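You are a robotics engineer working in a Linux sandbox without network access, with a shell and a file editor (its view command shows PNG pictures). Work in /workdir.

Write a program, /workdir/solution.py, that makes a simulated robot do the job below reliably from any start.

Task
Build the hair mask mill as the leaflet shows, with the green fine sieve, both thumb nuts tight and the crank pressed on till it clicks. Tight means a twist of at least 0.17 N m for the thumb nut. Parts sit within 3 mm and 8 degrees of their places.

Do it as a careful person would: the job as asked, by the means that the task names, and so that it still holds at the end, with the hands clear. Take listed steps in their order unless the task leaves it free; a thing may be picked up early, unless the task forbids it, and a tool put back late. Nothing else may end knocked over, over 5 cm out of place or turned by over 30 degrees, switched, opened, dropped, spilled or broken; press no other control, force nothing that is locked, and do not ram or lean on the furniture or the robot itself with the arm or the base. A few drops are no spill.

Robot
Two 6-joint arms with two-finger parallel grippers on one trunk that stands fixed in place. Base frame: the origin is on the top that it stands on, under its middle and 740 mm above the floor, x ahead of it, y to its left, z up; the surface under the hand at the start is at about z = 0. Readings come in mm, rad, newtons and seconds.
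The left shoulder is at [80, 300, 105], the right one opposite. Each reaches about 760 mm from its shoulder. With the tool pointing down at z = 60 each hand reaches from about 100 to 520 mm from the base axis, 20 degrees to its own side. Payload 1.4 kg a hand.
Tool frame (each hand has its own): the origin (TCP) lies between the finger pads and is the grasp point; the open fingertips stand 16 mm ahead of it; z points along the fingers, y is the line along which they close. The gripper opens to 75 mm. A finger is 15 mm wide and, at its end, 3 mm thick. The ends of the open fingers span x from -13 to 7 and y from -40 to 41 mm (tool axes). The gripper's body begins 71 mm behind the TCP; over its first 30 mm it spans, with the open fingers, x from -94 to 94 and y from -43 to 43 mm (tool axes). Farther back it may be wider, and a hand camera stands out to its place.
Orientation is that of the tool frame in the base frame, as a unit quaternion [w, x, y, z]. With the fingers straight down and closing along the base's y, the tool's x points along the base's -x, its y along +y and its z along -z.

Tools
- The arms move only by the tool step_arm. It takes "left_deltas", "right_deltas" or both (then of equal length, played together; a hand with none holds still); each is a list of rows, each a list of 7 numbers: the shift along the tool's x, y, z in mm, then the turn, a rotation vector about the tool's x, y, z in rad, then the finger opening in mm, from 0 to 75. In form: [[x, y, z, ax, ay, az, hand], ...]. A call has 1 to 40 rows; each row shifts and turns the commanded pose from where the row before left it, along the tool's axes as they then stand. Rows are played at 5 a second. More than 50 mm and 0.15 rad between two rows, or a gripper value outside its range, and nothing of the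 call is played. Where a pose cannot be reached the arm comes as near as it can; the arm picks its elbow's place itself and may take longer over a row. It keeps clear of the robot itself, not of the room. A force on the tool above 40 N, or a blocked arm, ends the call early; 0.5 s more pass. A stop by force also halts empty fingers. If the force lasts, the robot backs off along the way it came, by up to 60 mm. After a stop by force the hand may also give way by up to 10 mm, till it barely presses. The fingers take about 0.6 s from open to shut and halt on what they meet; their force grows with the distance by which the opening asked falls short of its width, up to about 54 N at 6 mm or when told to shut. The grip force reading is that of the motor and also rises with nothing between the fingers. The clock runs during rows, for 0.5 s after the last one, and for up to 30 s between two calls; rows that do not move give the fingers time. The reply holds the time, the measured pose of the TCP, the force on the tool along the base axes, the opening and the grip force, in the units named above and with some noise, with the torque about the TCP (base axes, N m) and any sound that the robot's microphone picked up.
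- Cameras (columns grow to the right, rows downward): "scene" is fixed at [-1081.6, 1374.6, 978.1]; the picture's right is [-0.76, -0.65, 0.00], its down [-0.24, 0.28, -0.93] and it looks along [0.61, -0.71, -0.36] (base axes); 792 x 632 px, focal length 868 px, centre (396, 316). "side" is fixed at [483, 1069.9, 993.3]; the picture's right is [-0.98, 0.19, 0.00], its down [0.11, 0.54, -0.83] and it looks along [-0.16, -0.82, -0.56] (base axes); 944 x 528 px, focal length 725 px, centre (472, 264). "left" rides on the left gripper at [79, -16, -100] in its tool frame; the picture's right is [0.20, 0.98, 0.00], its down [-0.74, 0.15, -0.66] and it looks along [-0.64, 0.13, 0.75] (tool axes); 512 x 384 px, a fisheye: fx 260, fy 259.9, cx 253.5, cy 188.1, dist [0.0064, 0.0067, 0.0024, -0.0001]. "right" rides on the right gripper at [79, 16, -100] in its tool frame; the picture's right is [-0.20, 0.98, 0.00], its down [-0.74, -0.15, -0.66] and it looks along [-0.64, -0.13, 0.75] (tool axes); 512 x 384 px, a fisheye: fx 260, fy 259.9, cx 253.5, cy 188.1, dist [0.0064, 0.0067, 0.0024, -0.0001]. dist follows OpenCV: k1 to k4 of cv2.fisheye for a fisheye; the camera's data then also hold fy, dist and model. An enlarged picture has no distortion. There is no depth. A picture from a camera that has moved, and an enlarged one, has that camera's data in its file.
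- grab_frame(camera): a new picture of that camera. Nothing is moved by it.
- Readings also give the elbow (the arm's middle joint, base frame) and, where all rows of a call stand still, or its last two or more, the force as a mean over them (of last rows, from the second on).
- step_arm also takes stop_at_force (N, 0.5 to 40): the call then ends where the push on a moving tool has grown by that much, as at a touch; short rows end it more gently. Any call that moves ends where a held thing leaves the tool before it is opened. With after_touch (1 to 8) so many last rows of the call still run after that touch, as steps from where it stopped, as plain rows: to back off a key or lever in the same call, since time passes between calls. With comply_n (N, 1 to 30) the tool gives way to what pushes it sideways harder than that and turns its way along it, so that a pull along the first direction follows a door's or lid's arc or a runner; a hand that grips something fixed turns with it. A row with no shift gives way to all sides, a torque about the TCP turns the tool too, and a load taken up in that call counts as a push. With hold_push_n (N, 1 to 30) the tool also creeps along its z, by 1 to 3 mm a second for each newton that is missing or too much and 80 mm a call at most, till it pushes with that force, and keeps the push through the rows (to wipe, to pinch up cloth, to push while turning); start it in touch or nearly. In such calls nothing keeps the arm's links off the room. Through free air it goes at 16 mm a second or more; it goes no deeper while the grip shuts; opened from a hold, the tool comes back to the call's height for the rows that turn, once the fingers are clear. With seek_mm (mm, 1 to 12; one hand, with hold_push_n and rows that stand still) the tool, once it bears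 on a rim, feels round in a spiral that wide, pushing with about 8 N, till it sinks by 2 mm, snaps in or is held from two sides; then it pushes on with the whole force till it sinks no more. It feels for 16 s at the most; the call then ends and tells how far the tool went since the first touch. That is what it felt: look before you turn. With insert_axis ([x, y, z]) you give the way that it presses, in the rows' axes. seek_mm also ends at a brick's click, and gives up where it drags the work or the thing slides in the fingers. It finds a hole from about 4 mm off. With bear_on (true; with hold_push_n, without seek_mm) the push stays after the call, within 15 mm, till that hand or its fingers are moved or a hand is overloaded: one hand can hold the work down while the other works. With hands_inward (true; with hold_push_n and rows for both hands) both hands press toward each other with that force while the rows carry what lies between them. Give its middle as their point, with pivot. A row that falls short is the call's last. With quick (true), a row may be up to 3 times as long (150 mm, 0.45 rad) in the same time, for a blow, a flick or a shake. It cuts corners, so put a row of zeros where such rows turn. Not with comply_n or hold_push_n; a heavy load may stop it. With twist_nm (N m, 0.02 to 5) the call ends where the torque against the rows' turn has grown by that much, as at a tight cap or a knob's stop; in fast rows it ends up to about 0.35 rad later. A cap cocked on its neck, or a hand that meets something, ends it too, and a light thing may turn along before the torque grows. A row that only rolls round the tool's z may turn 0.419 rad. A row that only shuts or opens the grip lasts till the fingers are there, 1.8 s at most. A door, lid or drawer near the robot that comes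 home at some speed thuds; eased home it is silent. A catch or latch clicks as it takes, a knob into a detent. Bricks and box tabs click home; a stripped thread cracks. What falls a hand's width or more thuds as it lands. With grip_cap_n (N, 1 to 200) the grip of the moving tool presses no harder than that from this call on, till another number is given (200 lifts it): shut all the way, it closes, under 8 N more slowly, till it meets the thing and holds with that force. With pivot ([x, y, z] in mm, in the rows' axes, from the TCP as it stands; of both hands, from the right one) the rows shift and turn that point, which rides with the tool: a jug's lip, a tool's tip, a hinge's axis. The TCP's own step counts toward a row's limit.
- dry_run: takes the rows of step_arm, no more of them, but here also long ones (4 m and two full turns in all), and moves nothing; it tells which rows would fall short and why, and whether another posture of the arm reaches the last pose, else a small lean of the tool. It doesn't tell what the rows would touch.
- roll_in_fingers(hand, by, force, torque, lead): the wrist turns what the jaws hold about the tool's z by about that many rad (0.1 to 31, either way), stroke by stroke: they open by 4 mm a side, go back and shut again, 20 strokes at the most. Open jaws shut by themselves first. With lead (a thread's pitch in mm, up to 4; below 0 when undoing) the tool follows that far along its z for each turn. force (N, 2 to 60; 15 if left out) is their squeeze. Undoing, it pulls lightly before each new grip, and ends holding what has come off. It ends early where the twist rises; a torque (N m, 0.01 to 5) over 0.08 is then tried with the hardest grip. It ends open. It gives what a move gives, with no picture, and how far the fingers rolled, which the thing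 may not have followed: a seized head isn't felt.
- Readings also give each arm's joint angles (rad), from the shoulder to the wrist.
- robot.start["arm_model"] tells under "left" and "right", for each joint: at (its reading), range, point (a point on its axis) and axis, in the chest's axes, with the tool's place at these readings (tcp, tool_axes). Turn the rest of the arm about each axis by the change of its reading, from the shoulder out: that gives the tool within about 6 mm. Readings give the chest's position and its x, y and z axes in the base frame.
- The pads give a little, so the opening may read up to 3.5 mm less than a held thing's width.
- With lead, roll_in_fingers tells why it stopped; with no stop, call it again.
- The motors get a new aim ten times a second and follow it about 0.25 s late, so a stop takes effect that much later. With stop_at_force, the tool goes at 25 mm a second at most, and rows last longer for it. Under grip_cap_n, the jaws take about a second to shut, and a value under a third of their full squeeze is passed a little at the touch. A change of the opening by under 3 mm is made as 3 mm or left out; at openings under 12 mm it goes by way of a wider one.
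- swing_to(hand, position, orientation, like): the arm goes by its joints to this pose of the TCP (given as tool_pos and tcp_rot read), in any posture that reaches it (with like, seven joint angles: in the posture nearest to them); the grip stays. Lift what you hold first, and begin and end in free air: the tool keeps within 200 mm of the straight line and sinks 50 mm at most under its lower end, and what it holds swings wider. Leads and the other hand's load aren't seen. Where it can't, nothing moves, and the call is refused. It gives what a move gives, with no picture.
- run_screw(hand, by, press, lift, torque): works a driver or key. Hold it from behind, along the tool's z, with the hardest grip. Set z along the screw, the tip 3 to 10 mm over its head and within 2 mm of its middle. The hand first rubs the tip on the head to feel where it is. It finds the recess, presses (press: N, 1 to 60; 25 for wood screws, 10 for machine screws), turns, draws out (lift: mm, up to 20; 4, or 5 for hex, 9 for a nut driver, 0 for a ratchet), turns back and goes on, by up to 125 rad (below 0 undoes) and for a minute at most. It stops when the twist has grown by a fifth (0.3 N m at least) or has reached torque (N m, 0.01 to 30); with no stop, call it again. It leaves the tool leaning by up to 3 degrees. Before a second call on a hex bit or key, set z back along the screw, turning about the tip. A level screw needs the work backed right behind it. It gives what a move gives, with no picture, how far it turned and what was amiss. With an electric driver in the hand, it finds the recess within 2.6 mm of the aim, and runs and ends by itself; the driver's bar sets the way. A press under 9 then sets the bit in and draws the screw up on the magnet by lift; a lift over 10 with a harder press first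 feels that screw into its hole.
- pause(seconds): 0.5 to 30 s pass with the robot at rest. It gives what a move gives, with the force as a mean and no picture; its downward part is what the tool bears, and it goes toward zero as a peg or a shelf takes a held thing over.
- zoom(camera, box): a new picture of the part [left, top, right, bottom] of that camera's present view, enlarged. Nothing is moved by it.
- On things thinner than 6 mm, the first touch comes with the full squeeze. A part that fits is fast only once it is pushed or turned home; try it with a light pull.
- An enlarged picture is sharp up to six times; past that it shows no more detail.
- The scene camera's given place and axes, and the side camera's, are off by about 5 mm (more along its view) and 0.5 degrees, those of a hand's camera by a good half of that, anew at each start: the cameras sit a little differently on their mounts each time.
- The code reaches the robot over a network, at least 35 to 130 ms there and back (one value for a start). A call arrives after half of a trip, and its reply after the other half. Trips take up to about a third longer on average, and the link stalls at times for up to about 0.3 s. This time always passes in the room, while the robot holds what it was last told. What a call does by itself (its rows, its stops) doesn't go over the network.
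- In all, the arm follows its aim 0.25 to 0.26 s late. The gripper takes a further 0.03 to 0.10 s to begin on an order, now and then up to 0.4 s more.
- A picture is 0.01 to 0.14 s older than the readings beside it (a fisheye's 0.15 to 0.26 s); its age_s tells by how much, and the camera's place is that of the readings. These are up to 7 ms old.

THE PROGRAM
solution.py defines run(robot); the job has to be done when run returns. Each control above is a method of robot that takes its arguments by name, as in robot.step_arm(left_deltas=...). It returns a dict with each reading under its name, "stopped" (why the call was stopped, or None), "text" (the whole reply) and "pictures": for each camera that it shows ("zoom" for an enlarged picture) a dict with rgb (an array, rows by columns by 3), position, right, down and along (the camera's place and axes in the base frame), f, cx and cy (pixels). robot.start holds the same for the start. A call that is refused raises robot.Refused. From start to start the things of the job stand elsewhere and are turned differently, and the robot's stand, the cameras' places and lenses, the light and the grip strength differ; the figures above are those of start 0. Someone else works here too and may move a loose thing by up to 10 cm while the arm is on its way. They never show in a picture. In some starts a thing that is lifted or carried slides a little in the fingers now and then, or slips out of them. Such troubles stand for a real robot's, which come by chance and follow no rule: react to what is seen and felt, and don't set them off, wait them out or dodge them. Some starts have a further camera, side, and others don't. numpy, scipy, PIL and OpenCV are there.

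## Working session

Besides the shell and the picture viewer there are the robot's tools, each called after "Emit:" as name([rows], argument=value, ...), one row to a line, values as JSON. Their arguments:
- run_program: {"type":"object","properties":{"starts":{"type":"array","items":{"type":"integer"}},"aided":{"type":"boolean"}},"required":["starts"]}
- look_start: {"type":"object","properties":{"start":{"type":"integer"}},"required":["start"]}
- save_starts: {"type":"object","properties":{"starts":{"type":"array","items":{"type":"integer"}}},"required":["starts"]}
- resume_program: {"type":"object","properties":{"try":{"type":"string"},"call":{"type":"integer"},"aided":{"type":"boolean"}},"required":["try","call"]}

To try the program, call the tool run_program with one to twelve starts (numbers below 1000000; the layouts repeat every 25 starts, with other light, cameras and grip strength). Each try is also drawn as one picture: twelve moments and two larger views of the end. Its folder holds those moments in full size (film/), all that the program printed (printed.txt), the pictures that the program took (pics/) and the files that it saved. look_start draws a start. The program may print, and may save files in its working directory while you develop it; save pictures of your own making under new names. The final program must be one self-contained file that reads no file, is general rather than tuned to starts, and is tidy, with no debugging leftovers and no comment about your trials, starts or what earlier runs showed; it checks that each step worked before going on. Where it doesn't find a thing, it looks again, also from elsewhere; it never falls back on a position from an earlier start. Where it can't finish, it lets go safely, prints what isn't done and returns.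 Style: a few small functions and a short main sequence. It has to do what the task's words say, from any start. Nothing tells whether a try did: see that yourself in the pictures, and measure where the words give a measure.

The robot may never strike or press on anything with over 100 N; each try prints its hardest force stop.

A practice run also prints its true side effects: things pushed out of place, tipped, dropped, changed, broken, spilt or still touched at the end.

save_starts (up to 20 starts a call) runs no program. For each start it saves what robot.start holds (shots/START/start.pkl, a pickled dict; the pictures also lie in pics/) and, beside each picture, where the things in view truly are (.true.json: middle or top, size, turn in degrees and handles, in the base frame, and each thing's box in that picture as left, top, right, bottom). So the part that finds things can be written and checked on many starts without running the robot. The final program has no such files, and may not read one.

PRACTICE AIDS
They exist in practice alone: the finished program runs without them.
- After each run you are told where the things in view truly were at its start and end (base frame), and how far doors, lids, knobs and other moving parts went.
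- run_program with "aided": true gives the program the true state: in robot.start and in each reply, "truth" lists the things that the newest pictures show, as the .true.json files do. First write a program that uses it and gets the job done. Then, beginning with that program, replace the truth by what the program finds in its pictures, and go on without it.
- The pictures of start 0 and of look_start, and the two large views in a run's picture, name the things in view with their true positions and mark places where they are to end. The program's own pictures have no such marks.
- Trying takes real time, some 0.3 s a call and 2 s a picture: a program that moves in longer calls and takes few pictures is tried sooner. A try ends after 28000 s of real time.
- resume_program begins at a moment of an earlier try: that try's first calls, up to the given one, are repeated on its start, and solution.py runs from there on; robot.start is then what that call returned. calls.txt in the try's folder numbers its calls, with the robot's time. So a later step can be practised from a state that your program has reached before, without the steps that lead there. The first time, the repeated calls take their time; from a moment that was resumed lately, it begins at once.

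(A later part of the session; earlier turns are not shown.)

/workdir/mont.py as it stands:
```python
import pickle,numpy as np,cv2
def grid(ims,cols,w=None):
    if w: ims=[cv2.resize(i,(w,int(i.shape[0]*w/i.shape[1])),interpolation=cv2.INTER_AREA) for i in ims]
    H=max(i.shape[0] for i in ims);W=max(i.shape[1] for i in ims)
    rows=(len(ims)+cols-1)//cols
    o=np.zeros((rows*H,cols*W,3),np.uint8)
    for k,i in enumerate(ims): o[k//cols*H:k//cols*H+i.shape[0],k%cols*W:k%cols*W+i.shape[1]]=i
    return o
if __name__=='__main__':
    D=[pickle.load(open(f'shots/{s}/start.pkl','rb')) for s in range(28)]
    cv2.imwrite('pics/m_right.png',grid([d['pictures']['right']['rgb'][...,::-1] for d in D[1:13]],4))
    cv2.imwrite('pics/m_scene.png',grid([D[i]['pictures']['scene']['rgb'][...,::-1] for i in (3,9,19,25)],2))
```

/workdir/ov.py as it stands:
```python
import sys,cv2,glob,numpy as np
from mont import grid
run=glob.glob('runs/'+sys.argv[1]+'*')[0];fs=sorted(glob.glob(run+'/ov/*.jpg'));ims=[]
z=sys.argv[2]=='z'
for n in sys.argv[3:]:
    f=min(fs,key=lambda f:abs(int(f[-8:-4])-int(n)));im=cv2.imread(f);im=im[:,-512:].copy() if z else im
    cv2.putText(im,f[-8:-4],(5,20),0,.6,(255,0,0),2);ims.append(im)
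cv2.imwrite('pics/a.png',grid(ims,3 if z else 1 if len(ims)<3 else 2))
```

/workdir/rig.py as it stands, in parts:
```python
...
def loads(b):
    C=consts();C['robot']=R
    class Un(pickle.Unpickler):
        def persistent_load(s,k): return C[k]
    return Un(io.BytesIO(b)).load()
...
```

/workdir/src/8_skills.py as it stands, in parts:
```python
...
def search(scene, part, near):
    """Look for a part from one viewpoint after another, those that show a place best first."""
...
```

```bash
cd /workdir && awk '$1>=298 && $1<=426' runs/026_start105/log.txt | cut -c1-190
```

```text
 298    obs stand True [0.51] move [ 1.5 -1.   0.3] [-0.2  0.2  0.1] 0.2s
 298    obs thumb nut True [0.6] move [-0.2  0.7  0. ] [0.1 0.  0. ] 0.0s
 298   SEATED True
 298   rel thumb nut [ 0.2 -0.2  6.8  0.1  0.   0. ] true [281.0, 108.0, 143.0] y14.0 t0
 298 stroke left 10.0 168.0 0.3s
 298 MOUNT thumb nut t=439 cpu=62
 298  plan thumb nut right z[ 0.05  0.17 -0.98] y[-0.95  0.3   0.  ] at [187. 182.  -0.] c0.1 -> right z[ 0.15  0.09 -0.98] y[-0.49  0.87  0.  ] at [282. -15. 130.] c1.4 0.7s
 298  PICK thumb nut true [186.0, 184.0, 7.0] y130.0 t0
 298   route 3 0.4s
 299   follow left [ 0.  -0.6  1.4  1.4  0.   0. ] err [ 1.3 -0.6 -1.1  0.7 -1.   0.4] F [0.1, -0.3, -1.5]
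 299   route 3 0.7s
 300   follow right [1.31 1.07 0.49 1.39 0.02 0.11] err [-0.2  0.8 -3.   0.3  0.5 -0.1] F [0.9, 0.5, 1.7]
 302   obs thumb nut True [0.71, 0.72] move [ 1.5  0.8 -1.2] [ 0.1 -0.1 -6.3] 0.1s
 303   follow right [1.32 1.02 0.64 1.27 0.02 0.11] err [-0.3  1.6 -1.5  0.9  0.3  0. ] F [4.7, 15.2, 1.9]
 305   obs thumb nut True [0.7] move [-0.4  1.7 -0.7] [ 0.1 -0.2  2.1] 0.0s
 306   follow right [1.32 1.01 0.68 1.24 0.02 0.11] err [-0.2  0.8 -1.   0.7  0.2  0. ] F [2.6, 5.6, -0.5]
 318   settle 2.05 -> 1.35 in 12
 320   grip 0 -> 21.8 31.5
 321   follow right [1.31 1.02 0.59 1.31 0.04 0.11] err [-0.   0.1 -0.8  0.4 -0.  -0. ] F [-4.9, -14.4, -3.6]
 323   obs thumb nut True [0.72] move [ 0.   1.1 -0. ] [ 0.2 -0.3 -0. ] 0.1s
 323  FIT_ON thumb nut true [185.0, 185.0, 31.0] y130.0 t2
 323   route 3 0.5s
 324   follow right [ 0.89  0.36  1.16  1.42 -0.04  0.44] err [-0.3  0.1  0.9  0.2 -0.5 -0. ] F [-1.2, -1.0, 0.7]
 326   obs thumb nut True [0.71] move [-0.  -0.   0.1] [ 0.1 -0.  -0. ] 0.0s
 326   obs stand True [0.56] move [-1.3 -0.5  1.2] [ 0.  -0.3 -0.2] 0.2s
 326   obs cup True [0.81] move [ 0.   0.2 -0.1] [-0.  0.  0.] 0.1s
 326   obs hopper True [0.58] move [ 0.  -0.1  0.1] [-0.  0. -0.] 0.1s
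 326   obs fine sieve True [0.37] move [ 0.1  0.2 -0.1] [ 0.1 -0.  -0. ] 0.1s
 326   obs paddle True [0.38] move [ 0.3  0.1 -0. ] [ 0.2  0.2 -0. ] 0.1s
 326   obs bridge bar True [0.77] move [-0.2 -0.1  0.1] [-0.2  0.   0.1] 0.1s
 326   obs thumb nut True [0.68] move [-0.1 -0.4  0.1] [ 0.   0.1 -0.2] 0.0s
 327   follow right [ 0.89  0.35  1.21  1.39 -0.05  0.44] err [ 0.1 -0.1  0.3 -0.8  0.1 -0. ] F [6.7, 6.8, 4.2]
 327   THREAD thumb nut true [283.0, -11.0, 152.0] y87.0 t1
 329    obs thumb nut True [0.67] move [-0. -0.  0.] [ 0.1 -0.  -0. ] 0.0s
 329    obs stand True [0.48, 0.49] move [ 2.  -0.3 -0.9] [-0.1  0.2  0.2] 1.4s
 329    obs cup True [0.78] move [ 0.3 -0.  -0.6] [-0. -0.  0.] 0.1s
 329    obs hopper True [0.56] move [-0.  -0.  -0.3] [-0. -0.  0.] 0.1s
 329    obs fine sieve True [0.38] move [ 0.1  0.1 -0.2] [ 0. -0.  0.] 0.1s
 329    obs paddle True [0.38] move [ 0.1  0.2 -0.3] [0.1 0.1 0.1] 0.1s
 329    obs bridge bar True [0.72] move [-0.2 -0.1 -0.1] [-0.1  0.   0. ] 0.1s
 329    obs thumb nut True [0.64] move [ 0.1 -0.1 -0.1] [-0.   0.  -0.1] 0.0s
 330    follow right [ 0.9   0.33  1.24  1.36 -0.04  0.44] err [-0.   0.2 -0.4 -0.3 -0.  -0.1] F [5.9, 6.1, 3.6]
 344    settle 2.74 -> 0.46 in 14
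 346    obs thumb nut True [0.6, 0.63] move [0. 0. 0.] [ 0.2 -0.3 -0. ] 0.2s
 346    obs stand True [0.51] move [-0.8 -0.6  0.3] [-0.  -0.2 -0. ] 0.2s
 346    obs cup True [0.81] move [-0.1  0.   0.1] [ 0. -0.  0.] 0.1s
 346    obs hopper True [0.6] move [0.1 0.1 0. ] [-0.  0.  0.] 0.1s
 346    obs fine sieve True [0.39] move [ 0.   0.1 -0.1] [ 0. -0.  0.] 0.1s
 346    obs paddle True [0.37] move [ 0.   0.1 -0.3] [0.  0.  0.1] 0.1s
 346    obs bridge bar True [0.74] move [0.1 0.  0.2] [-0.1 -0.   0.1] 0.1s
 346    obs thumb nut True [0.68] move [0.  0.  0.1] [ 0.   0.  -0.1] 0.0s
 362    settle 0.86 -> 1.23 in 16
 364    obs thumb nut True [0.54, 0.65] move [ 0.   0.2 -0.3] [ 1.3 -1.8  0. ] 0.2s
 364    obs stand True [0.53] move [-0.4 -0.6 -0. ] [-0.  -0.1  0. ] 0.2s
 364    obs cup True [0.82] move [ 0.1 -0.  -0.1] [-0. -0.  0.] 0.1s
 364    obs hopper True [0.59] move [ 0.1  0.1 -0.2] [-0.   0.   0.1] 0.1s
 364    obs fine sieve True [0.43] move [ 0.   0.1 -0.1] [ 0. -0.  0.] 0.1s
 364    obs paddle True [0.42] move [ 0.   0.1 -0.3] [0.1 0.  0.1] 0.1s
 364    obs bridge bar True [0.74] move [ 0.1 -0.   0.3] [-0.1 -0.   0.1] 0.1s
 364    obs thumb nut True [0.63] move [ 0.  -0.1  0. ] [-0.   0.  -0.1] 0.0s
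 380    settle 1.04 -> 1.43 in 16
 382    obs thumb nut True [0.64] move [-0.   0.   0.1] [ 0.  -0.3  0. ] 0.0s
 382    obs stand True [0.53] move [-1.  -0.3  0.3] [-0.  -0.1 -0.1] 0.2s
 382    obs cup True [0.79] move [-0.   0.   0.1] [-0. -0.  0.] 0.1s
 382    obs hopper True [0.6] move [0.  0.1 0. ] [ 0. -0. -0.] 0.1s
 382    obs fine sieve True [0.4] move [ 0.   0.1 -0.1] [ 0. -0.  0.] 0.1s
 382    obs paddle True [0.41] move [-0.   0.1 -0.2] [ 0. -0.  0.] 0.1s
 382    obs bridge bar True [0.75] move [-0.   0.   0.1] [-0.1  0.   0. ] 0.1s
 382    obs thumb nut True [0.67] move [ 0.  -0.   0.1] [-0.  -0.  -0.1] 0.0s
 398    settle 1.57 -> 1.28 in 16
 400    obs thumb nut True [0.67] move [-0.  0. -0.] [-0.  -0.1  0. ] 0.0s
 400    obs stand True [0.54] move [-0.9 -0.2  0.4] [ 0.  -0.1 -0.1] 0.2s
 400    obs cup True [0.8] move [-0.  -0.   0.1] [ 0. -0.  0.] 0.1s
 400    obs hopper True [0.61] move [0.  0.1 0.1] [ 0. -0. -0.] 0.1s
 400    obs fine sieve True [0.42] move [ 0.   0.1 -0.1] [ 0. -0.  0.] 0.1s
 400    obs paddle True [0.43] move [ 0.   0.1 -0.2] [ 0.  -0.   0.1] 0.1s
 400    obs bridge bar True [0.74] move [-0.   0.   0.1] [-0.1  0.   0. ] 0.1s
 400    obs thumb nut True [0.68] move [-0. -0.  0.] [-0.  -0.  -0.1] 0.0s
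 416    settle 1.41 -> 1.04 in 16
 418    obs thumb nut True [0.66] move [-0. -0. -0.] [-0. -0. -0.] 0.0s
 418    obs stand True [0.52] move [-0.7 -0.3  0.3] [-0.  -0.1 -0. ] 0.2s
 418    obs cup True [0.8] move [ 0. -0.  0.] [ 0. -0.  0.] 0.1s
 418    obs hopper True [0.6] move [ 0.   0.1 -0. ] [-0. -0. -0.] 0.1s
 418    obs fine sieve True [0.38] move [ 0.   0.1 -0.1] [ 0. -0.  0.] 0.1s
 418    obs paddle True [0.42] move [-0.   0.1 -0.3] [ 0.  -0.   0.1] 0.1s
 418    obs bridge bar True [0.76] move [ 0.1 -0.   0.2] [-0.1 -0.   0. ] 0.1s
 418    obs thumb nut True [0.62] move [ 0.  -0.   0.1] [-0.  -0.  -0.1] 0.0s
 418    rel thumb nut [-0.4 -0.2 13.3  3.9 -3.6  0. ] true [279.0, -13.0, 151.0] y87.0 t5
 419    follow right [ 0.89  0.33  1.29  1.31 -0.04  0.43] err [ 0.1 -0.5  0.1 -0.3 -0.2  0. ] F [-3.5, -3.4, 0.2]
 421    obs thumb nut True [0.45, 0.7] move [0.  0.  0.6] [-2.6  2.8  0.1] 0.1s
 421    obs stand True [0.51] move [ 0.2 -0.6  0.1] [-0.1 -0.1  0. ] 0.2s
 421    obs cup True [0.81] move [ 0.1 -0.2 -0.2] [ 0. -0.  0.] 0.1s
 421    obs hopper True [0.6] move [ 0.2 -0.4  0.3] [-0.  0. -0.] 0.1s
 421    obs fine sieve True [0.37] move [ 0.   0.1 -0.1] [ 0. -0.  0.] 0.1s
 421    obs paddle True [0.41] move [ 0.   0.1 -0.2] [ 0.  -0.   0.1] 0.1s
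 421    obs bridge bar True [0.79] move [ 0.  -0.   0.1] [-0. -0.  0.] 0.1s
 421    obs thumb nut True [0.64] move [-0.   0.   0.1] [-0.  -0.  -0.1] 0.0s
 421    rel thumb nut [ 1.4  0.5  5.2  0.3 -0.4 -0. ] true [281.0, -12.0, 143.0] y86.0 t0
 421  LOWER_HOME thumb nut true [281.0, -12.0, 143.0] y86.0 t0
 421   rel thumb nut [ 1.4  0.5  5.2  0.3 -0.4 -0. ] true [281.0, -12.0, 143.0] y86.0 t0
 421   rel thumb nut [ 1.4  0.5  5.2  0.3 -0.4 -0. ] true [281.0, -12.0, 143.0] y86.0 t0
 421   rel thumb nut [ 1.4  0.5  5.2  0.3 -0.4 -0. ] true [281.0, -12.0, 143.0] y86.0 t0
 423   grip 40.4 -> 40.9 0.1
 424   follow right [ 0.89  0.35  1.15  1.42 -0.04  0.43] err [-0.2 -0.7  1.2 -0.8 -0.  -0. ] F [-6.3, -6.8, -5.6]
 426    obs stand True [0.52] move [-1.1 -0.4  0.3] [-0.  -0.1 -0.1] 0.2s
 426    obs thumb nut True [0.56, 0.57] move [-0.   0.3  0.4] [-0.   0.1  0.1] 0.1s
 426   SEATED True
 426   rel thumb nut [ 0.2  0.1  6.4 -0.   0.1 -0. ] true [281.0, -12.0, 143.0] y86.0 t0
 426 stroke right 10.0 154.0 0.3s
 426 MOUNT spacer ring t=596 cpu=75
 426  plan spacer ring right z[ 0.49  0.08 -0.87] y[-0.16  0.99  0.  ] at [ 358. -281.   -0.] c0.5 -> right z[ 0.5  -0.   -0.86] y[0.01 1.   0.  ] at [282.  45. 130.] c0.9 0.4s
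 426  PICK spacer ring true [360.0, -277.0, 5.0] y167.0 t0
 426   route 3 0.6s
```

```bash
cd /workdir && cat > /tmp/n.py <<'E'
import json,numpy as np
np.set_printoptions(precision=2,suppress=True,linewidth=200)
L=[json.loads(l) for l in open('runs/026_start105/nudges.txt')]
print(len(L))
import re
n=0
for l in open('runs/026_start105/log.txt'):
    g=re.search(r'(\d+) +settle .* in (\d+)',l)
    if g:
        k=int(g[2])
        if 340<int(g[1])<400:
            print(l.strip())
            for r in L[n:n+k]: print('  ',np.array(r[1]),np.array(r[2]))
        n+=k
print(np.array(L[n-20][3]),np.array(L[n-20][4]))
E
./r /tmp/n.py; ./r ov.py 026_start105 w 346 418
```

```text
128
344    settle 2.74 -> 0.46 in 14
   [-0.   -0.42  0.67 -0.   -0.   -0.  ] [ 0.02 -0.67  2.12 -0.21 -0.1   0.03]
   [-0.  -0.  -1.2 -0.  -0.  -0. ] [-0.14 -0.   -0.64 -0.04  0.04 -0.02]
   [-0.   -0.   -0.49 -0.   -0.    0.63] [-0.17  0.   -0.17 -0.02  0.07  0.53]
   [-0.   -0.   -0.23 -0.   -0.    0.98] [ 0.01 -0.02 -0.01  0.02 -0.04  0.75]
   [-0.   -0.   -0.24 -0.   -0.    0.38] [ 0.08 -0.04  0.01 -0.02 -0.03  0.53]
   [-0.   -0.   -0.25 -0.   -0.   -0.55] [ 0.05  0.02 -0.    0.01 -0.02 -0.36]
   [-0.   -0.   -0.29 -0.   -0.   -0.55] [ 0.16  0.02 -0.58 -0.02 -0.05 -0.42]
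   [-0.    0.12  0.23 -0.   -0.   -1.18] [ 0.02 -0.    1.49 -0.01  0.08 -1.06]
   [-0.    0.15 -1.28 -0.   -0.   -0.8 ] [-0.06 -0.   -0.42 -0.12  0.03 -0.99]
   [-0.   -0.   -0.73 -0.   -0.    0.26] [-0.07 -0.06  0.07 -0.4   0.04  0.45]
   [-0.   -0.2  -0.33 -0.   -0.    0.17] [-0.03 -0.78  0.03 -0.25  0.03  0.17]
   [-0.    0.37 -0.   -0.   -0.    0.22] [-0.05  0.03  0.01 -0.05  0.01  0.31]
   [-0.    0.28 -0.   -0.   -0.    0.14] [-0.1   0.04  0.18 -0.1  -0.01  0.11]
   [-0.    0.14 -0.   -0.   -0.    0.75] [ 0.1  -0.05  0.3  -0.26 -0.05  0.66]
362    settle 0.86 -> 1.23 in 16
   [-0.   -0.   -0.   -0.   -0.   -0.77] [ 0.06 -0.02  0.01 -0.   -0.02 -0.96]
   [-0.   -0.   -0.   -0.   -0.   -0.17] [ 0.    0.03  0.   -0.   -0.01 -0.49]
   [-0.   -0.   -0.   -0.   -0.    0.31] [ 0.   -0.04  0.18 -0.09  0.01  0.38]
   [-0.   -0.   -0.19 -0.   -0.   -0.18] [ 0.01 -0.01  0.   -0.06  0.01 -0.2 ]
   [-0.   -0.   -0.14 -0.   -0.   -0.15] [-0.06 -0.05 -0.37 -0.08  0.05 -0.21]
   [-0.   -0.    0.32 -0.   -0.    0.24] [ 0.07 -0.14  1.5  -0.17 -0.05  0.23]
   [-0.   -0.   -1.01 -0.   -0.   -0.18] [-0.02 -0.03 -1.4  -0.    0.07 -0.09]
   [-0.   -0.    0.36 -0.   -0.   -0.17] [-0.04 -0.04  1.2  -0.03 -0.03 -0.11]
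   [-0.   -0.   -0.77 -0.   -0.    0.32] [ 0.04  0.04 -1.12  0.01 -0.06  0.36]
   [-0.   -0.    0.34 -0.   -0.   -0.  ] [-0.08 -0.03  1.4   0.01  0.09  0.01]
   [-0.   -0.   -1.04 -0.   -0.    0.17] [-0.   -0.   -0.9  -0.03 -0.01  0.14]
   [-0.   -0.   -0.   -0.   -0.    0.28] [ 0.04  0.   -0.    0.   -0.07  0.26]
   [-0.   -0.   -0.   -0.   -0.    0.07] [ 0.04  0.   -0.    0.   -0.01  0.1 ]
   [-0.   -0.   -0.13 -0.   -0.   -0.41] [-0.01 -0.02 -0.02  0.    0.03 -0.5 ]
   [-0.   -0.   -0.   -0.   -0.    0.17] [ 0.01 -0.01  0.14 -0.01 -0.05  0.12]
   [-0.   -0.   -0.24 -0.   -0.   -0.  ] [ 0.06 -0.03 -0.    0.03  0.01 -0.03]
380    settle 1.04 -> 1.43 in 16
   [-0.   -0.   -0.15 -0.   -0.   -0.16] [ 0.01 -0.04  0.05 -0.12  0.06 -0.06]
   [-0.   -0.   -0.   -0.   -0.   -0.26] [ 0.02 -0.    0.1  -0.02  0.04 -0.08]
   [-0.   -0.   -0.2  -0.   -0.   -0.61] [-0.02 -0.   -0.5   0.01 -0.03 -0.57]
   [-0.   -0.    0.28 -0.   -0.   -0.  ] [-0.01  0.02  1.24  0.03 -0.01  0.03]
   [-0.   -0.   -0.97 -0.   -0.    0.15] [-0.11 -0.04 -0.46 -0.18  0.05  0.2 ]
   [-0.  -0.  -0.3 -0.  -0.   0.5] [-0.05 -0.01 -0.01 -0.13 -0.02  0.47]
   [-0.   -0.2  -0.   -0.   -0.    0.71] [-0.07 -0.73  0.08  0.01  0.01  0.4 ]
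   [-0.    0.48 -0.18 -0.   -0.    0.68] [-0.    0.3   0.66 -0.31  0.02  0.83]
   [-0.   -0.   -0.48 -0.   -0.   -0.  ] [-0.02  0.03 -0.34 -0.09 -0.05  0.02]
   [-0.   -0.16 -0.   -0.   -0.    0.24] [-0.05 -0.    0.1   0.03  0.06  0.37]
   [-0.   -0.14 -0.16 -0.   -0.   -0.  ] [ 0.04 -0.3  -0.12 -0.09  0.    0.08]
   [-0.   -0.   -0.   -0.   -0.   -0.37] [ 0.02 -0.04  0.12 -0.06 -0.01 -0.64]
   [-0.  -0.  -0.  -0.  -0.   0.2] [-0.03  0.01  0.2  -0.07 -0.05  0.08]
   [-0.   -0.   -0.14 -0.   -0.    0.39] [ 0.01 -0.02  0.06 -0.1   0.07  0.24]
   [-0.   -0.   -0.   -0.   -0.    0.08] [ 0.07  0.01  0.2  -0.04 -0.07  0.08]
   [-0.   -0.   -0.28 -0.   -0.   -0.38] [-0.07  0.02  0.21 -0.49  0.07 -0.58]
398    settle 1.57 -> 1.28 in 16
   [-0.   -0.44 -0.   -0.   -0.   -0.55] [-0.01 -0.03  0.02 -0.04 -0.01 -0.59]
   [-0.   -0.45 -0.   -0.   -0.   -0.  ] [ 0.01 -0.12  0.03 -0.21 -0.02 -0.  ]
   [-0.   -0.27 -0.    0.29 -0.    0.34] [ 0.01 -0.67  0.37  0.02 -0.    0.42]
   [-0.    0.17 -0.   -0.   -0.    0.15] [ 0.1   0.18  0.04 -0.01 -0.    0.27]
   [-0.   -0.   -0.16 -0.   -0.   -0.84] [ 0.08 -0.07 -0.47 -0.07 -0.   -0.65]
   [-0.   -0.    0.33 -0.   -0.   -0.75] [-0.09  0.04  0.43 -0.07  0.01 -0.68]
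   [-0.   -0.   -0.   -0.   -0.    0.39] [-0.04 -0.01  0.   -0.01  0.01  0.36]
   [-0.   -0.   -0.   -0.   -0.    0.31] [-0.04 -0.    0.01  0.01 -0.    0.42]
   [-0.   -0.   -0.   -0.   -0.    0.27] [-0.04 -0.    0.01  0.01 -0.02  0.36]
   [-0.   -0.   -0.   -0.   -0.    0.34] [-0.   -0.02  0.03 -0.04  0.01  0.37]
   [-0.   -0.11 -0.   -0.   -0.   -0.  ] [ 0.04 -0.46  0.03 -0.04 -0.01  0.01]
   [-0.    0.31 -0.   -0.   -0.   -0.21] [-0.08  0.12  0.01  0.06 -0.   -0.12]
   [-0.    0.21 -0.   -0.   -0.    0.51] [ 0.02  0.24 -0.03 -0.05 -0.03  0.39]
   [-0.   -0.   -0.   -0.    0.24 -0.68] [-0.05  0.01  0.02  0.01  0.49 -0.86]
   [-0.   -0.   -0.   -0.   -0.   -0.39] [ 0.06 -0.04  0.03 -0.03 -0.07 -0.42]
   [-0.   -0.   -0.   -0.   -0.   -0.16] [-0.06  0.    0.1  -0.02  0.07 -0.19]
[[ 0.15 -0.32  1.78  0.18  0.63  0.29]
 [ 0.25  0.82  0.2   0.22  0.29  0.36]] [[-0.86 -1.89 -0.34 -1.47 -0.35 -1.05]
 [ 0.05  0.7   1.37  0.14  0.88  0.41]]
```

View /workdir/pics/a.png

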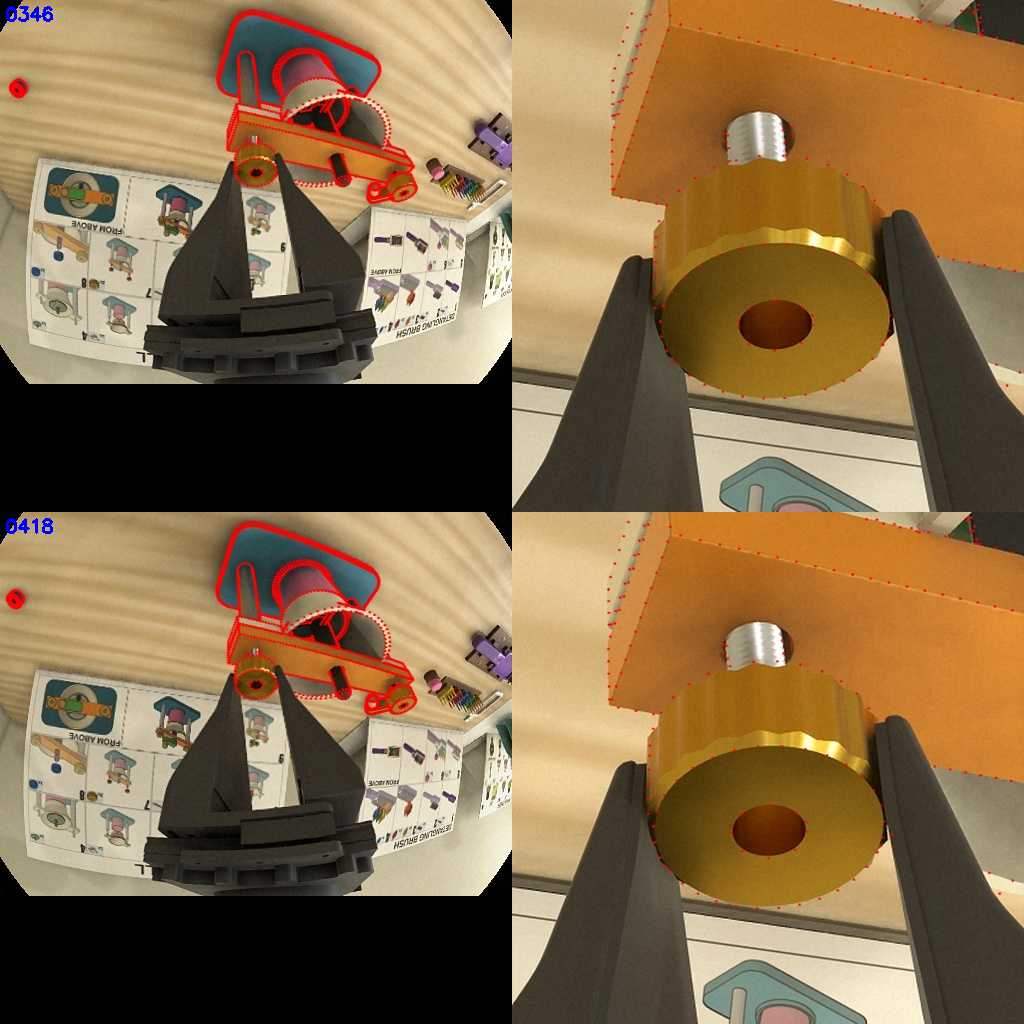

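```bash
cd /workdir && cat > /tmp/n.py <<'E'
import json,numpy as np,glob,re
np.set_printoptions(precision=2,suppress=True,linewidth=200)
for f in sorted(glob.glob('runs/026*/log.txt')):
    print(f)
    S=[];
    for l in open(f):
        g=re.search(r'(\d+) +settle (\S+) -> (\S+) in (\d+)',l)
        if g: S.append(f'{g[1]}:{g[2]}>{g[3]}/{g[4]}')
    print(' '.join(S))
rows=[]
for f in sorted(glob.glob('runs/026*/log.txt')):
    for l in open(f):
        g=re.search(r'(\d+) +follow (\w+) \[(.*?)\] err \[(.*?)\]',l)
        if g: rows.append(np.r_[int(f[14:17]),int(g[1]),g[2]=='left',np.array(g[3].split(),float),np.array(g[4].split(),float)])
rows=np.array(rows)
for lo,hi in ((0,.7),(.7,.9),(.9,1.2),(1.2,1.6),(1.6,2),(2,3)):
    r=rows[(rows[:,5]>lo)&(rows[:,5]<=hi)]
    if len(r): print(lo,hi,len(r),r[:,9:].mean(0),r[:,9:].std(0))
E
./r /tmp/n.py
```

```text
runs/026_start103/log.txt
46:1.72>1.04/1 58:2.26>0.74/1 76:1.01>1.01/0 89:1.90>0.27/1 109:1.78>1.18/2 136:1.02>1.02/0 149:1.59>0.29/2 163:1.66>1.10/2 180:1.47>1.47/0 208:2.06>1.14/1 222:1.72>0.46/2 231:1.56>0.78/1 250:1.72>1.41/1 265:1.28>0.39/4 269:0.75>0.36/2 286:0.73>0.73/0 302:1.68>0.45/4 320:2.32>1.40/1 333:0.91>0.48/2 351:1.12>1.12/0 370:0.94>0.94/0 383:2.97>0.55/2
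runs/026_start105/log.txt
45:1.12>1.12/0 65:1.03>1.03/0 85:1.39>1.39/0 98:1.01>0.84/1 101:1.49>0.28/1 122:1.27>1.27/0 134:0.98>0.35/1 153:1.36>1.36/0 167:1.63>1.15/3 170:2.12>1.17/1 196:2.74>1.09/7 211:1.50>0.46/3 234:1.60>1.08/4 250:2.52>0.70/5 275:1.44>1.44/0 288:1.04>0.42/2 318:2.05>1.35/12 344:2.74>0.46/14 362:0.86>1.23/16 380:1.04>1.43/16 398:1.57>1.28/16 416:1.41>1.04/16 435:1.55>0.84/2 453:1.97>0.48/6 473:1.55>0.95/1 493:2.24>1.06/1
runs/026_start109/log.txt
45:0.62>0.62/0 72:0.66>0.66/0 92:0.91>0.57/8 104:1.00>0.53/3 112:2.61>0.47/5 116:2.69>0.45/2 127:0.95>0.57/3 164:1.61>0.47/4 185:1.50>0.67/2 208:1.19>1.19/0 221:1.25>0.54/1 244:2.16>0.34/5 272:2.03>0.70/1 285:0.22>0.22/0 299:1.56>1.41/1 319:1.77>0.97/2 334:2.86>0.56/4 347:1.53>1.46/1 365:2.19>1.31/1 385:2.46>0.53/9 397:1.25>1.25/0 414:0.73>0.73/0 428:2.73>0.32/2 446:1.15>1.15/0 458:2.91>0.76/1 467:2.97>0.38/1 486:1.20>1.20/0 503:1.50>0.42/6 507:0.87>0.34/2 539:1.50>1.50/0 555:0.75>0.41/5 572:0.76>0.76/0 601:1.66>1.30/1 620:1.03>1.03/0 636:2.69>0.73/5 639:1.16>0.56/1
runs/026_start112/log.txt

0 0.7 5 [-0.14  0.1  -0.3  -0.12  0.22 -0.02] [0.12 1.53 2.66 1.41 0.17 0.04]
0.7 0.9 4 [-0.08  0.02 -0.3  -0.08  0.12 -0.12] [0.04 0.41 0.44 0.44 0.04 0.16]
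0.9 1.2 33 [ 0.01  0.05 -0.13  0.01 -0.01  0.02] [0.23 0.42 0.61 0.33 0.21 0.13]
1.2 1.6 151 [ 0.04 -0.16 -0.05  0.02 -0.03  0.  ] [0.41 0.62 0.62 0.4  0.35 0.19]
1.6 2 181 [ 0.    0.01 -0.    0.09  0.   -0.01] [0.19 0.37 0.39 0.38 0.23 0.29]
2 3 104 [-0.01 -0.04  0.08 -0.01  0.01 -0.  ] [0.2  0.4  0.37 0.37 0.25 0.23]
```

```bash
cd /workdir && awk '$1>=38' runs/026_start112/log.txt | cut -c1-330 | head -90; grep -h '!!' runs/026_start109/log.txt | cut -c1-300
```

```text
  38 follow left [ 0.  -0.6  1.4  1.4  0.   0. ] err [-0.2 -0.6 -0.3  0.   0.1 -0.3] F [0.4, -0.9, -4.3]
  38 find stand True [276.  49.   0.] true [281.0, 48.0, 70.0] y-90.0 t0 2.8s
  38 find cup True [ 236. -354.   -0.] true [236.0, -353.0, 29.0] y83.0 t0 0.8s
  38 find hopper True [ 343. -195.   -0.] true [344.0, -197.0, 23.0] y-17.0 t0 1.8s
  38 find fine sieve True [123. -75.   0.] true [126.0, -75.0, 13.0] y-5.0 t0 1.9s
  38 find paddle True [ 103. -176.    0.] true [105.0, -172.0, 36.0] y-171.0 t0 1.4s
  38 find bridge bar True [219. 232.  -0.] true [225.0, 230.0, 5.0] y143.0 t0 0.7s
  38 find thumb nut True [117.  35.  -0.] true [121.0, 35.0, 7.0] y-78.0 t0 1.5s
  38 find thumb nut True [424.  61.  -0.] true [428.0, 56.0, 7.0] y-124.0 t0 1.4s
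  38 find spacer ring True [ 306. -343.   -0.] true [303.0, -343.0, 5.0] y-136.0 t0 1.2s
  38 find crank True [366. 214.  10.] true [358.0, 232.0, 10.0] y168.0 t90 2.5s
  38 MOUNT cup t=95 cpu=19
  38  plan cup right z[-0.03 -0.34 -0.94] y[ 0.99 -0.1   0.  ] at [ 238. -354.   -0.] c0.5 -> right z[ 0.17  0.3  -0.94] y[-0.87  0.49  0.  ] at [277.  50.  15.] c0.3 0.8s
  38  PICK cup true [236.0, -353.0, 29.0] y83.0 t0
  38   route 3 0.5s
  39   follow right [-0.2  -0.31  2.22  1.24 -0.33  1.49] err [-0.4 -0.1  0.2 -0.4 -0.1 -0.2] F [0.5, 0.7, 3.2]
  41   obs cup False [0.03, 0.04] move [0. 0. 0.] [0. 0. 0.] 0.3s
  41    obs cup True [0.74] move [ 3.4 -1.1 -1.9] [-0.2 -0.1 -7. ] 0.0s
  41    obs cup False [0.0] move [0. 0. 0.] [0. 0. 0.] 0.0s
  41   find cup True [ 162. -301.    0.] true [159.0, -300.0, 29.0] y83.0 t0 0.1s
  41  TROUBLE in pick the cup is not where it was
  41  >> Trying again: the cup is not where it was.
  41  RECOVER cup true [159.0, -300.0, 29.0] y83.0 t0
  43   grip 75 -> 74.5 0.0
  44   follow right [-0.21 -0.32  2.05  1.41 -0.33  1.49] err [0.2 0.1 0.2 0.1 0.  0. ] F [-5.0, 0.3, -4.4]
  44  plan cup right z[-0.32  0.33 -0.89] y[ 0.72  0.69 -0.  ] at [ 162. -301.    0.] c3.4 -> right z[ 0.45  0.01 -0.89] y[ 0.02 -1.   -0.  ] at [277.  50.  15.] c1.2 0.9s
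  44  PICK cup true [159.0, -300.0, 29.0] y83.0 t0
  44   route 3 0.5s
  45     !! step_arm ['the right forearm leant on something, up to 14 N', 'stops so far: 1', 'stopped in row 19 (right hand): the arm was blocked; the commanded pose is now the measured one'] ['the right forearm leant on something, up to 14 N', 'stops so far', 'stopped in row 19 (right hand)']
  46     !! swing_to ['stops so far: 1'] ['stops so far']
  46    TROUBLE in send the right arm was stopped: stopped in row 19 (right hand): the arm was blocked; the commanded pose is now the measured one
  46  >> Trying again: the right arm was stopped: stopped in row 19 (right hand): the arm was blocked; the commanded pose is now the measured one.
  46  RECOVER cup true [159.0, -300.0, 29.0] y83.0 t0
  47     !! step_arm ['stops so far: 1'] ['stops so far']
  48     !! step_arm ['stops so far: 1'] ['stops so far']
  48   grip 75 -> 74.5 0.2
  49     !! step_arm ['stops so far: 1'] ['stops so far']
  49   follow right [-0.42 -0.51  2.14  1.53  0.18  0.36] err [ 0.3 -0.2  0.2 -0.4 -0.5  0.5] F [-0.6, -0.6, -3.8]
  49  plan cup right z[-0. -0. -1.] y[ 0.72  0.69 -0.  ] at [ 162. -301.    0.] c2.7 -> right z[ 0.  0. -1.] y[-0.96 -0.27 -0.  ] at [277.  50.  15.] c2.8 0.9s
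  49  PICK cup true [159.0, -300.0, 29.0] y83.0 t0
  49   route 3 0.3s
  50     !! step_arm ['stops so far: 1'] ['stops so far']
  50   follow right [-0.24 -0.51  2.35  1.34  0.01  0.59] err [-0.9  0.5 -0.8  0.5  0.6 -0.9] F [-0.5, -2.7, 3.2]
  52   obs cup True [0.66, 0.68] move [-1.  -0.5 -0.6] [-0.1 -0.3 -1.5] 0.3s
  53     !! step_arm ["right hand out of reach, approached as far as the arm can: row 2 (row 2: the arm would meet the robot's body; short by 8.0 mm and 0.0 rad)", 'stops so far: 1'] ['stops so far']
  54     !! swing_to ['stops so far: 1'] ['stops so far']
  54    TROUBLE in send the right arm was stopped: out of reach
  54  >> Trying again: the right arm was stopped: out of reach.
  54  RECOVER cup true [159.0, -300.0, 29.0] y83.0 t0
  55     !! step_arm ['stops so far: 1'] ['stops so far']
  56     !! step_arm ['stops so far: 1'] ['stops so far']
  56   grip 75 -> 74.5 0.1
  57     !! step_arm ['stops so far: 1'] ['stops so far']
  57   follow right [-0.25 -0.52  2.16  1.51  0.03  0.57] err [-0.1 -0.4  0.3 -0.2  0.  -0. ] F [-1.1, 0.2, -4.7]
  57  plan cup left z[-0.19 -0.62 -0.76] y[ 0.95 -0.3   0.  ] at [ 160. -301.    0.] c1.0 -> left z[ 0.17 -0.62 -0.77] y[0.97 0.26 0.  ] at [ 210. -245.    0.] c1.0 1.4s
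  57  PICK cup true [159.0, -300.0, 29.0] y83.0 t0
  57   route 3 0.3s
  58     !! step_arm ['stops so far: 1'] ['stops so far']
  58   follow right [ 0.  -0.6  1.4  1.4  0.   0. ] err [ 1.3  0.4 -0.4 -0.1 -1.3  0.6] F [0.2, -0.6, -2.5]
  58   route 3 0.7s
  59     !! step_arm ['left hand out of reach, approached as far as the arm can: row 24 (row 24: the arm would meet the other arm; short by 10.0 mm and 0.017 rad)', 'stops so far: 1'] ['stops so far']
  60     !! swing_to ['stops so far: 1'] ['stops so far']
  60    TROUBLE in send the left arm was stopped: out of reach
  60  >> Trying again: the left arm was stopped: out of reach.
  60  RECOVER cup true [159.0, -300.0, 29.0] y83.0 t0
  61     !! step_arm ['stops so far: 1'] ['stops so far']
  62     !! step_arm ['stops so far: 1'] ['stops so far']
  62   grip 75 -> 75.1 0.0
  63     !! step_arm ['left hand out of reach, approached as far as the arm can: row 2 (row 2: the arm would meet the other arm; short by 3.0 mm and 0.0 rad)', 'stops so far: 1'] ['stops so far']
  64     !! swing_to ['stops so far: 1'] ['stops so far']
  64    TROUBLE in send the left arm was stopped: out of reach
  64  >> Trying again: the left arm was stopped: out of reach.
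  64  RECOVER cup true [159.0, -300.0, 29.0] y83.0 t0
  65     !! step_arm ['stops so far: 1'] ['stops so far']
  66     !! step_arm ['stops so far: 1'] ['stops so far']
  66   grip 75 -> 75.1 0.0
  67     !! step_arm ['stops so far: 1'] ['stops so far']
  67   follow left [-1.2   0.96  0.32  1.16 -0.32  0.41] err [-0.  -2.8  4.8 -2.9  0.1 -0. ] F [-2.9, 7.2, -2.8]
  67  plan cup right z[ 0.09  0.14 -0.99] y[-0.84  0.54 -0.  ] at [ 160. -301.    0.] c11.1 -> right z[ 0.04  0.17 -0.98] y[-0.97  0.24  0.  ] at [277.  50.  15.] c0.1 0.9s
  67  PICK cup true [159.0, -300.0, 29.0] y83.0 t0
  67   route 3 0.5s
  68     !! step_arm ['stops so far: 1'] ['stops so far']
  68   follow left [ 0.  -0.6  1.4  1.4  0.   0. ] err [ 0.7 -0.3  0.2  0.  -0.1  0.3] F [1.4, -0.9, 4.2]
  68   route 3 0.4s
  69     !! step_arm ["right hand out of reach, approached as far as the arm can: row 12 (row 12: the arm would meet the robot's body; short by 4.0 mm and 0.017 rad)", 'stops so far: 1'] ['stops so far']
  70     !! swing_to ['stops so far: 1'] ['stops so far']
  70    TROUBLE in send the right arm was stopped: out of reach
  70  >> Trying again: the right arm was stopped: out of reach.
  70  RECOVER cup true [159.0, -300.0, 29.0] y83.0 t0
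  71     !! step_arm ['stops so far: 1'] ['stops so far']
 521     !! step_arm ["left hand out of reach, approached as far as the arm can: row 2 (row 2: the arm would meet the robot's body; short by 7.0 mm and 0.0 rad)"] []
 526     !! step_arm ["left hand out of reach, approached as far as the arm can: row 22 (row 22: the arm would meet the robot's body; short by 9.0 mm and 0.017 rad)"] []
 648     !! step_arm ['heard: snap'] ['heard']
```

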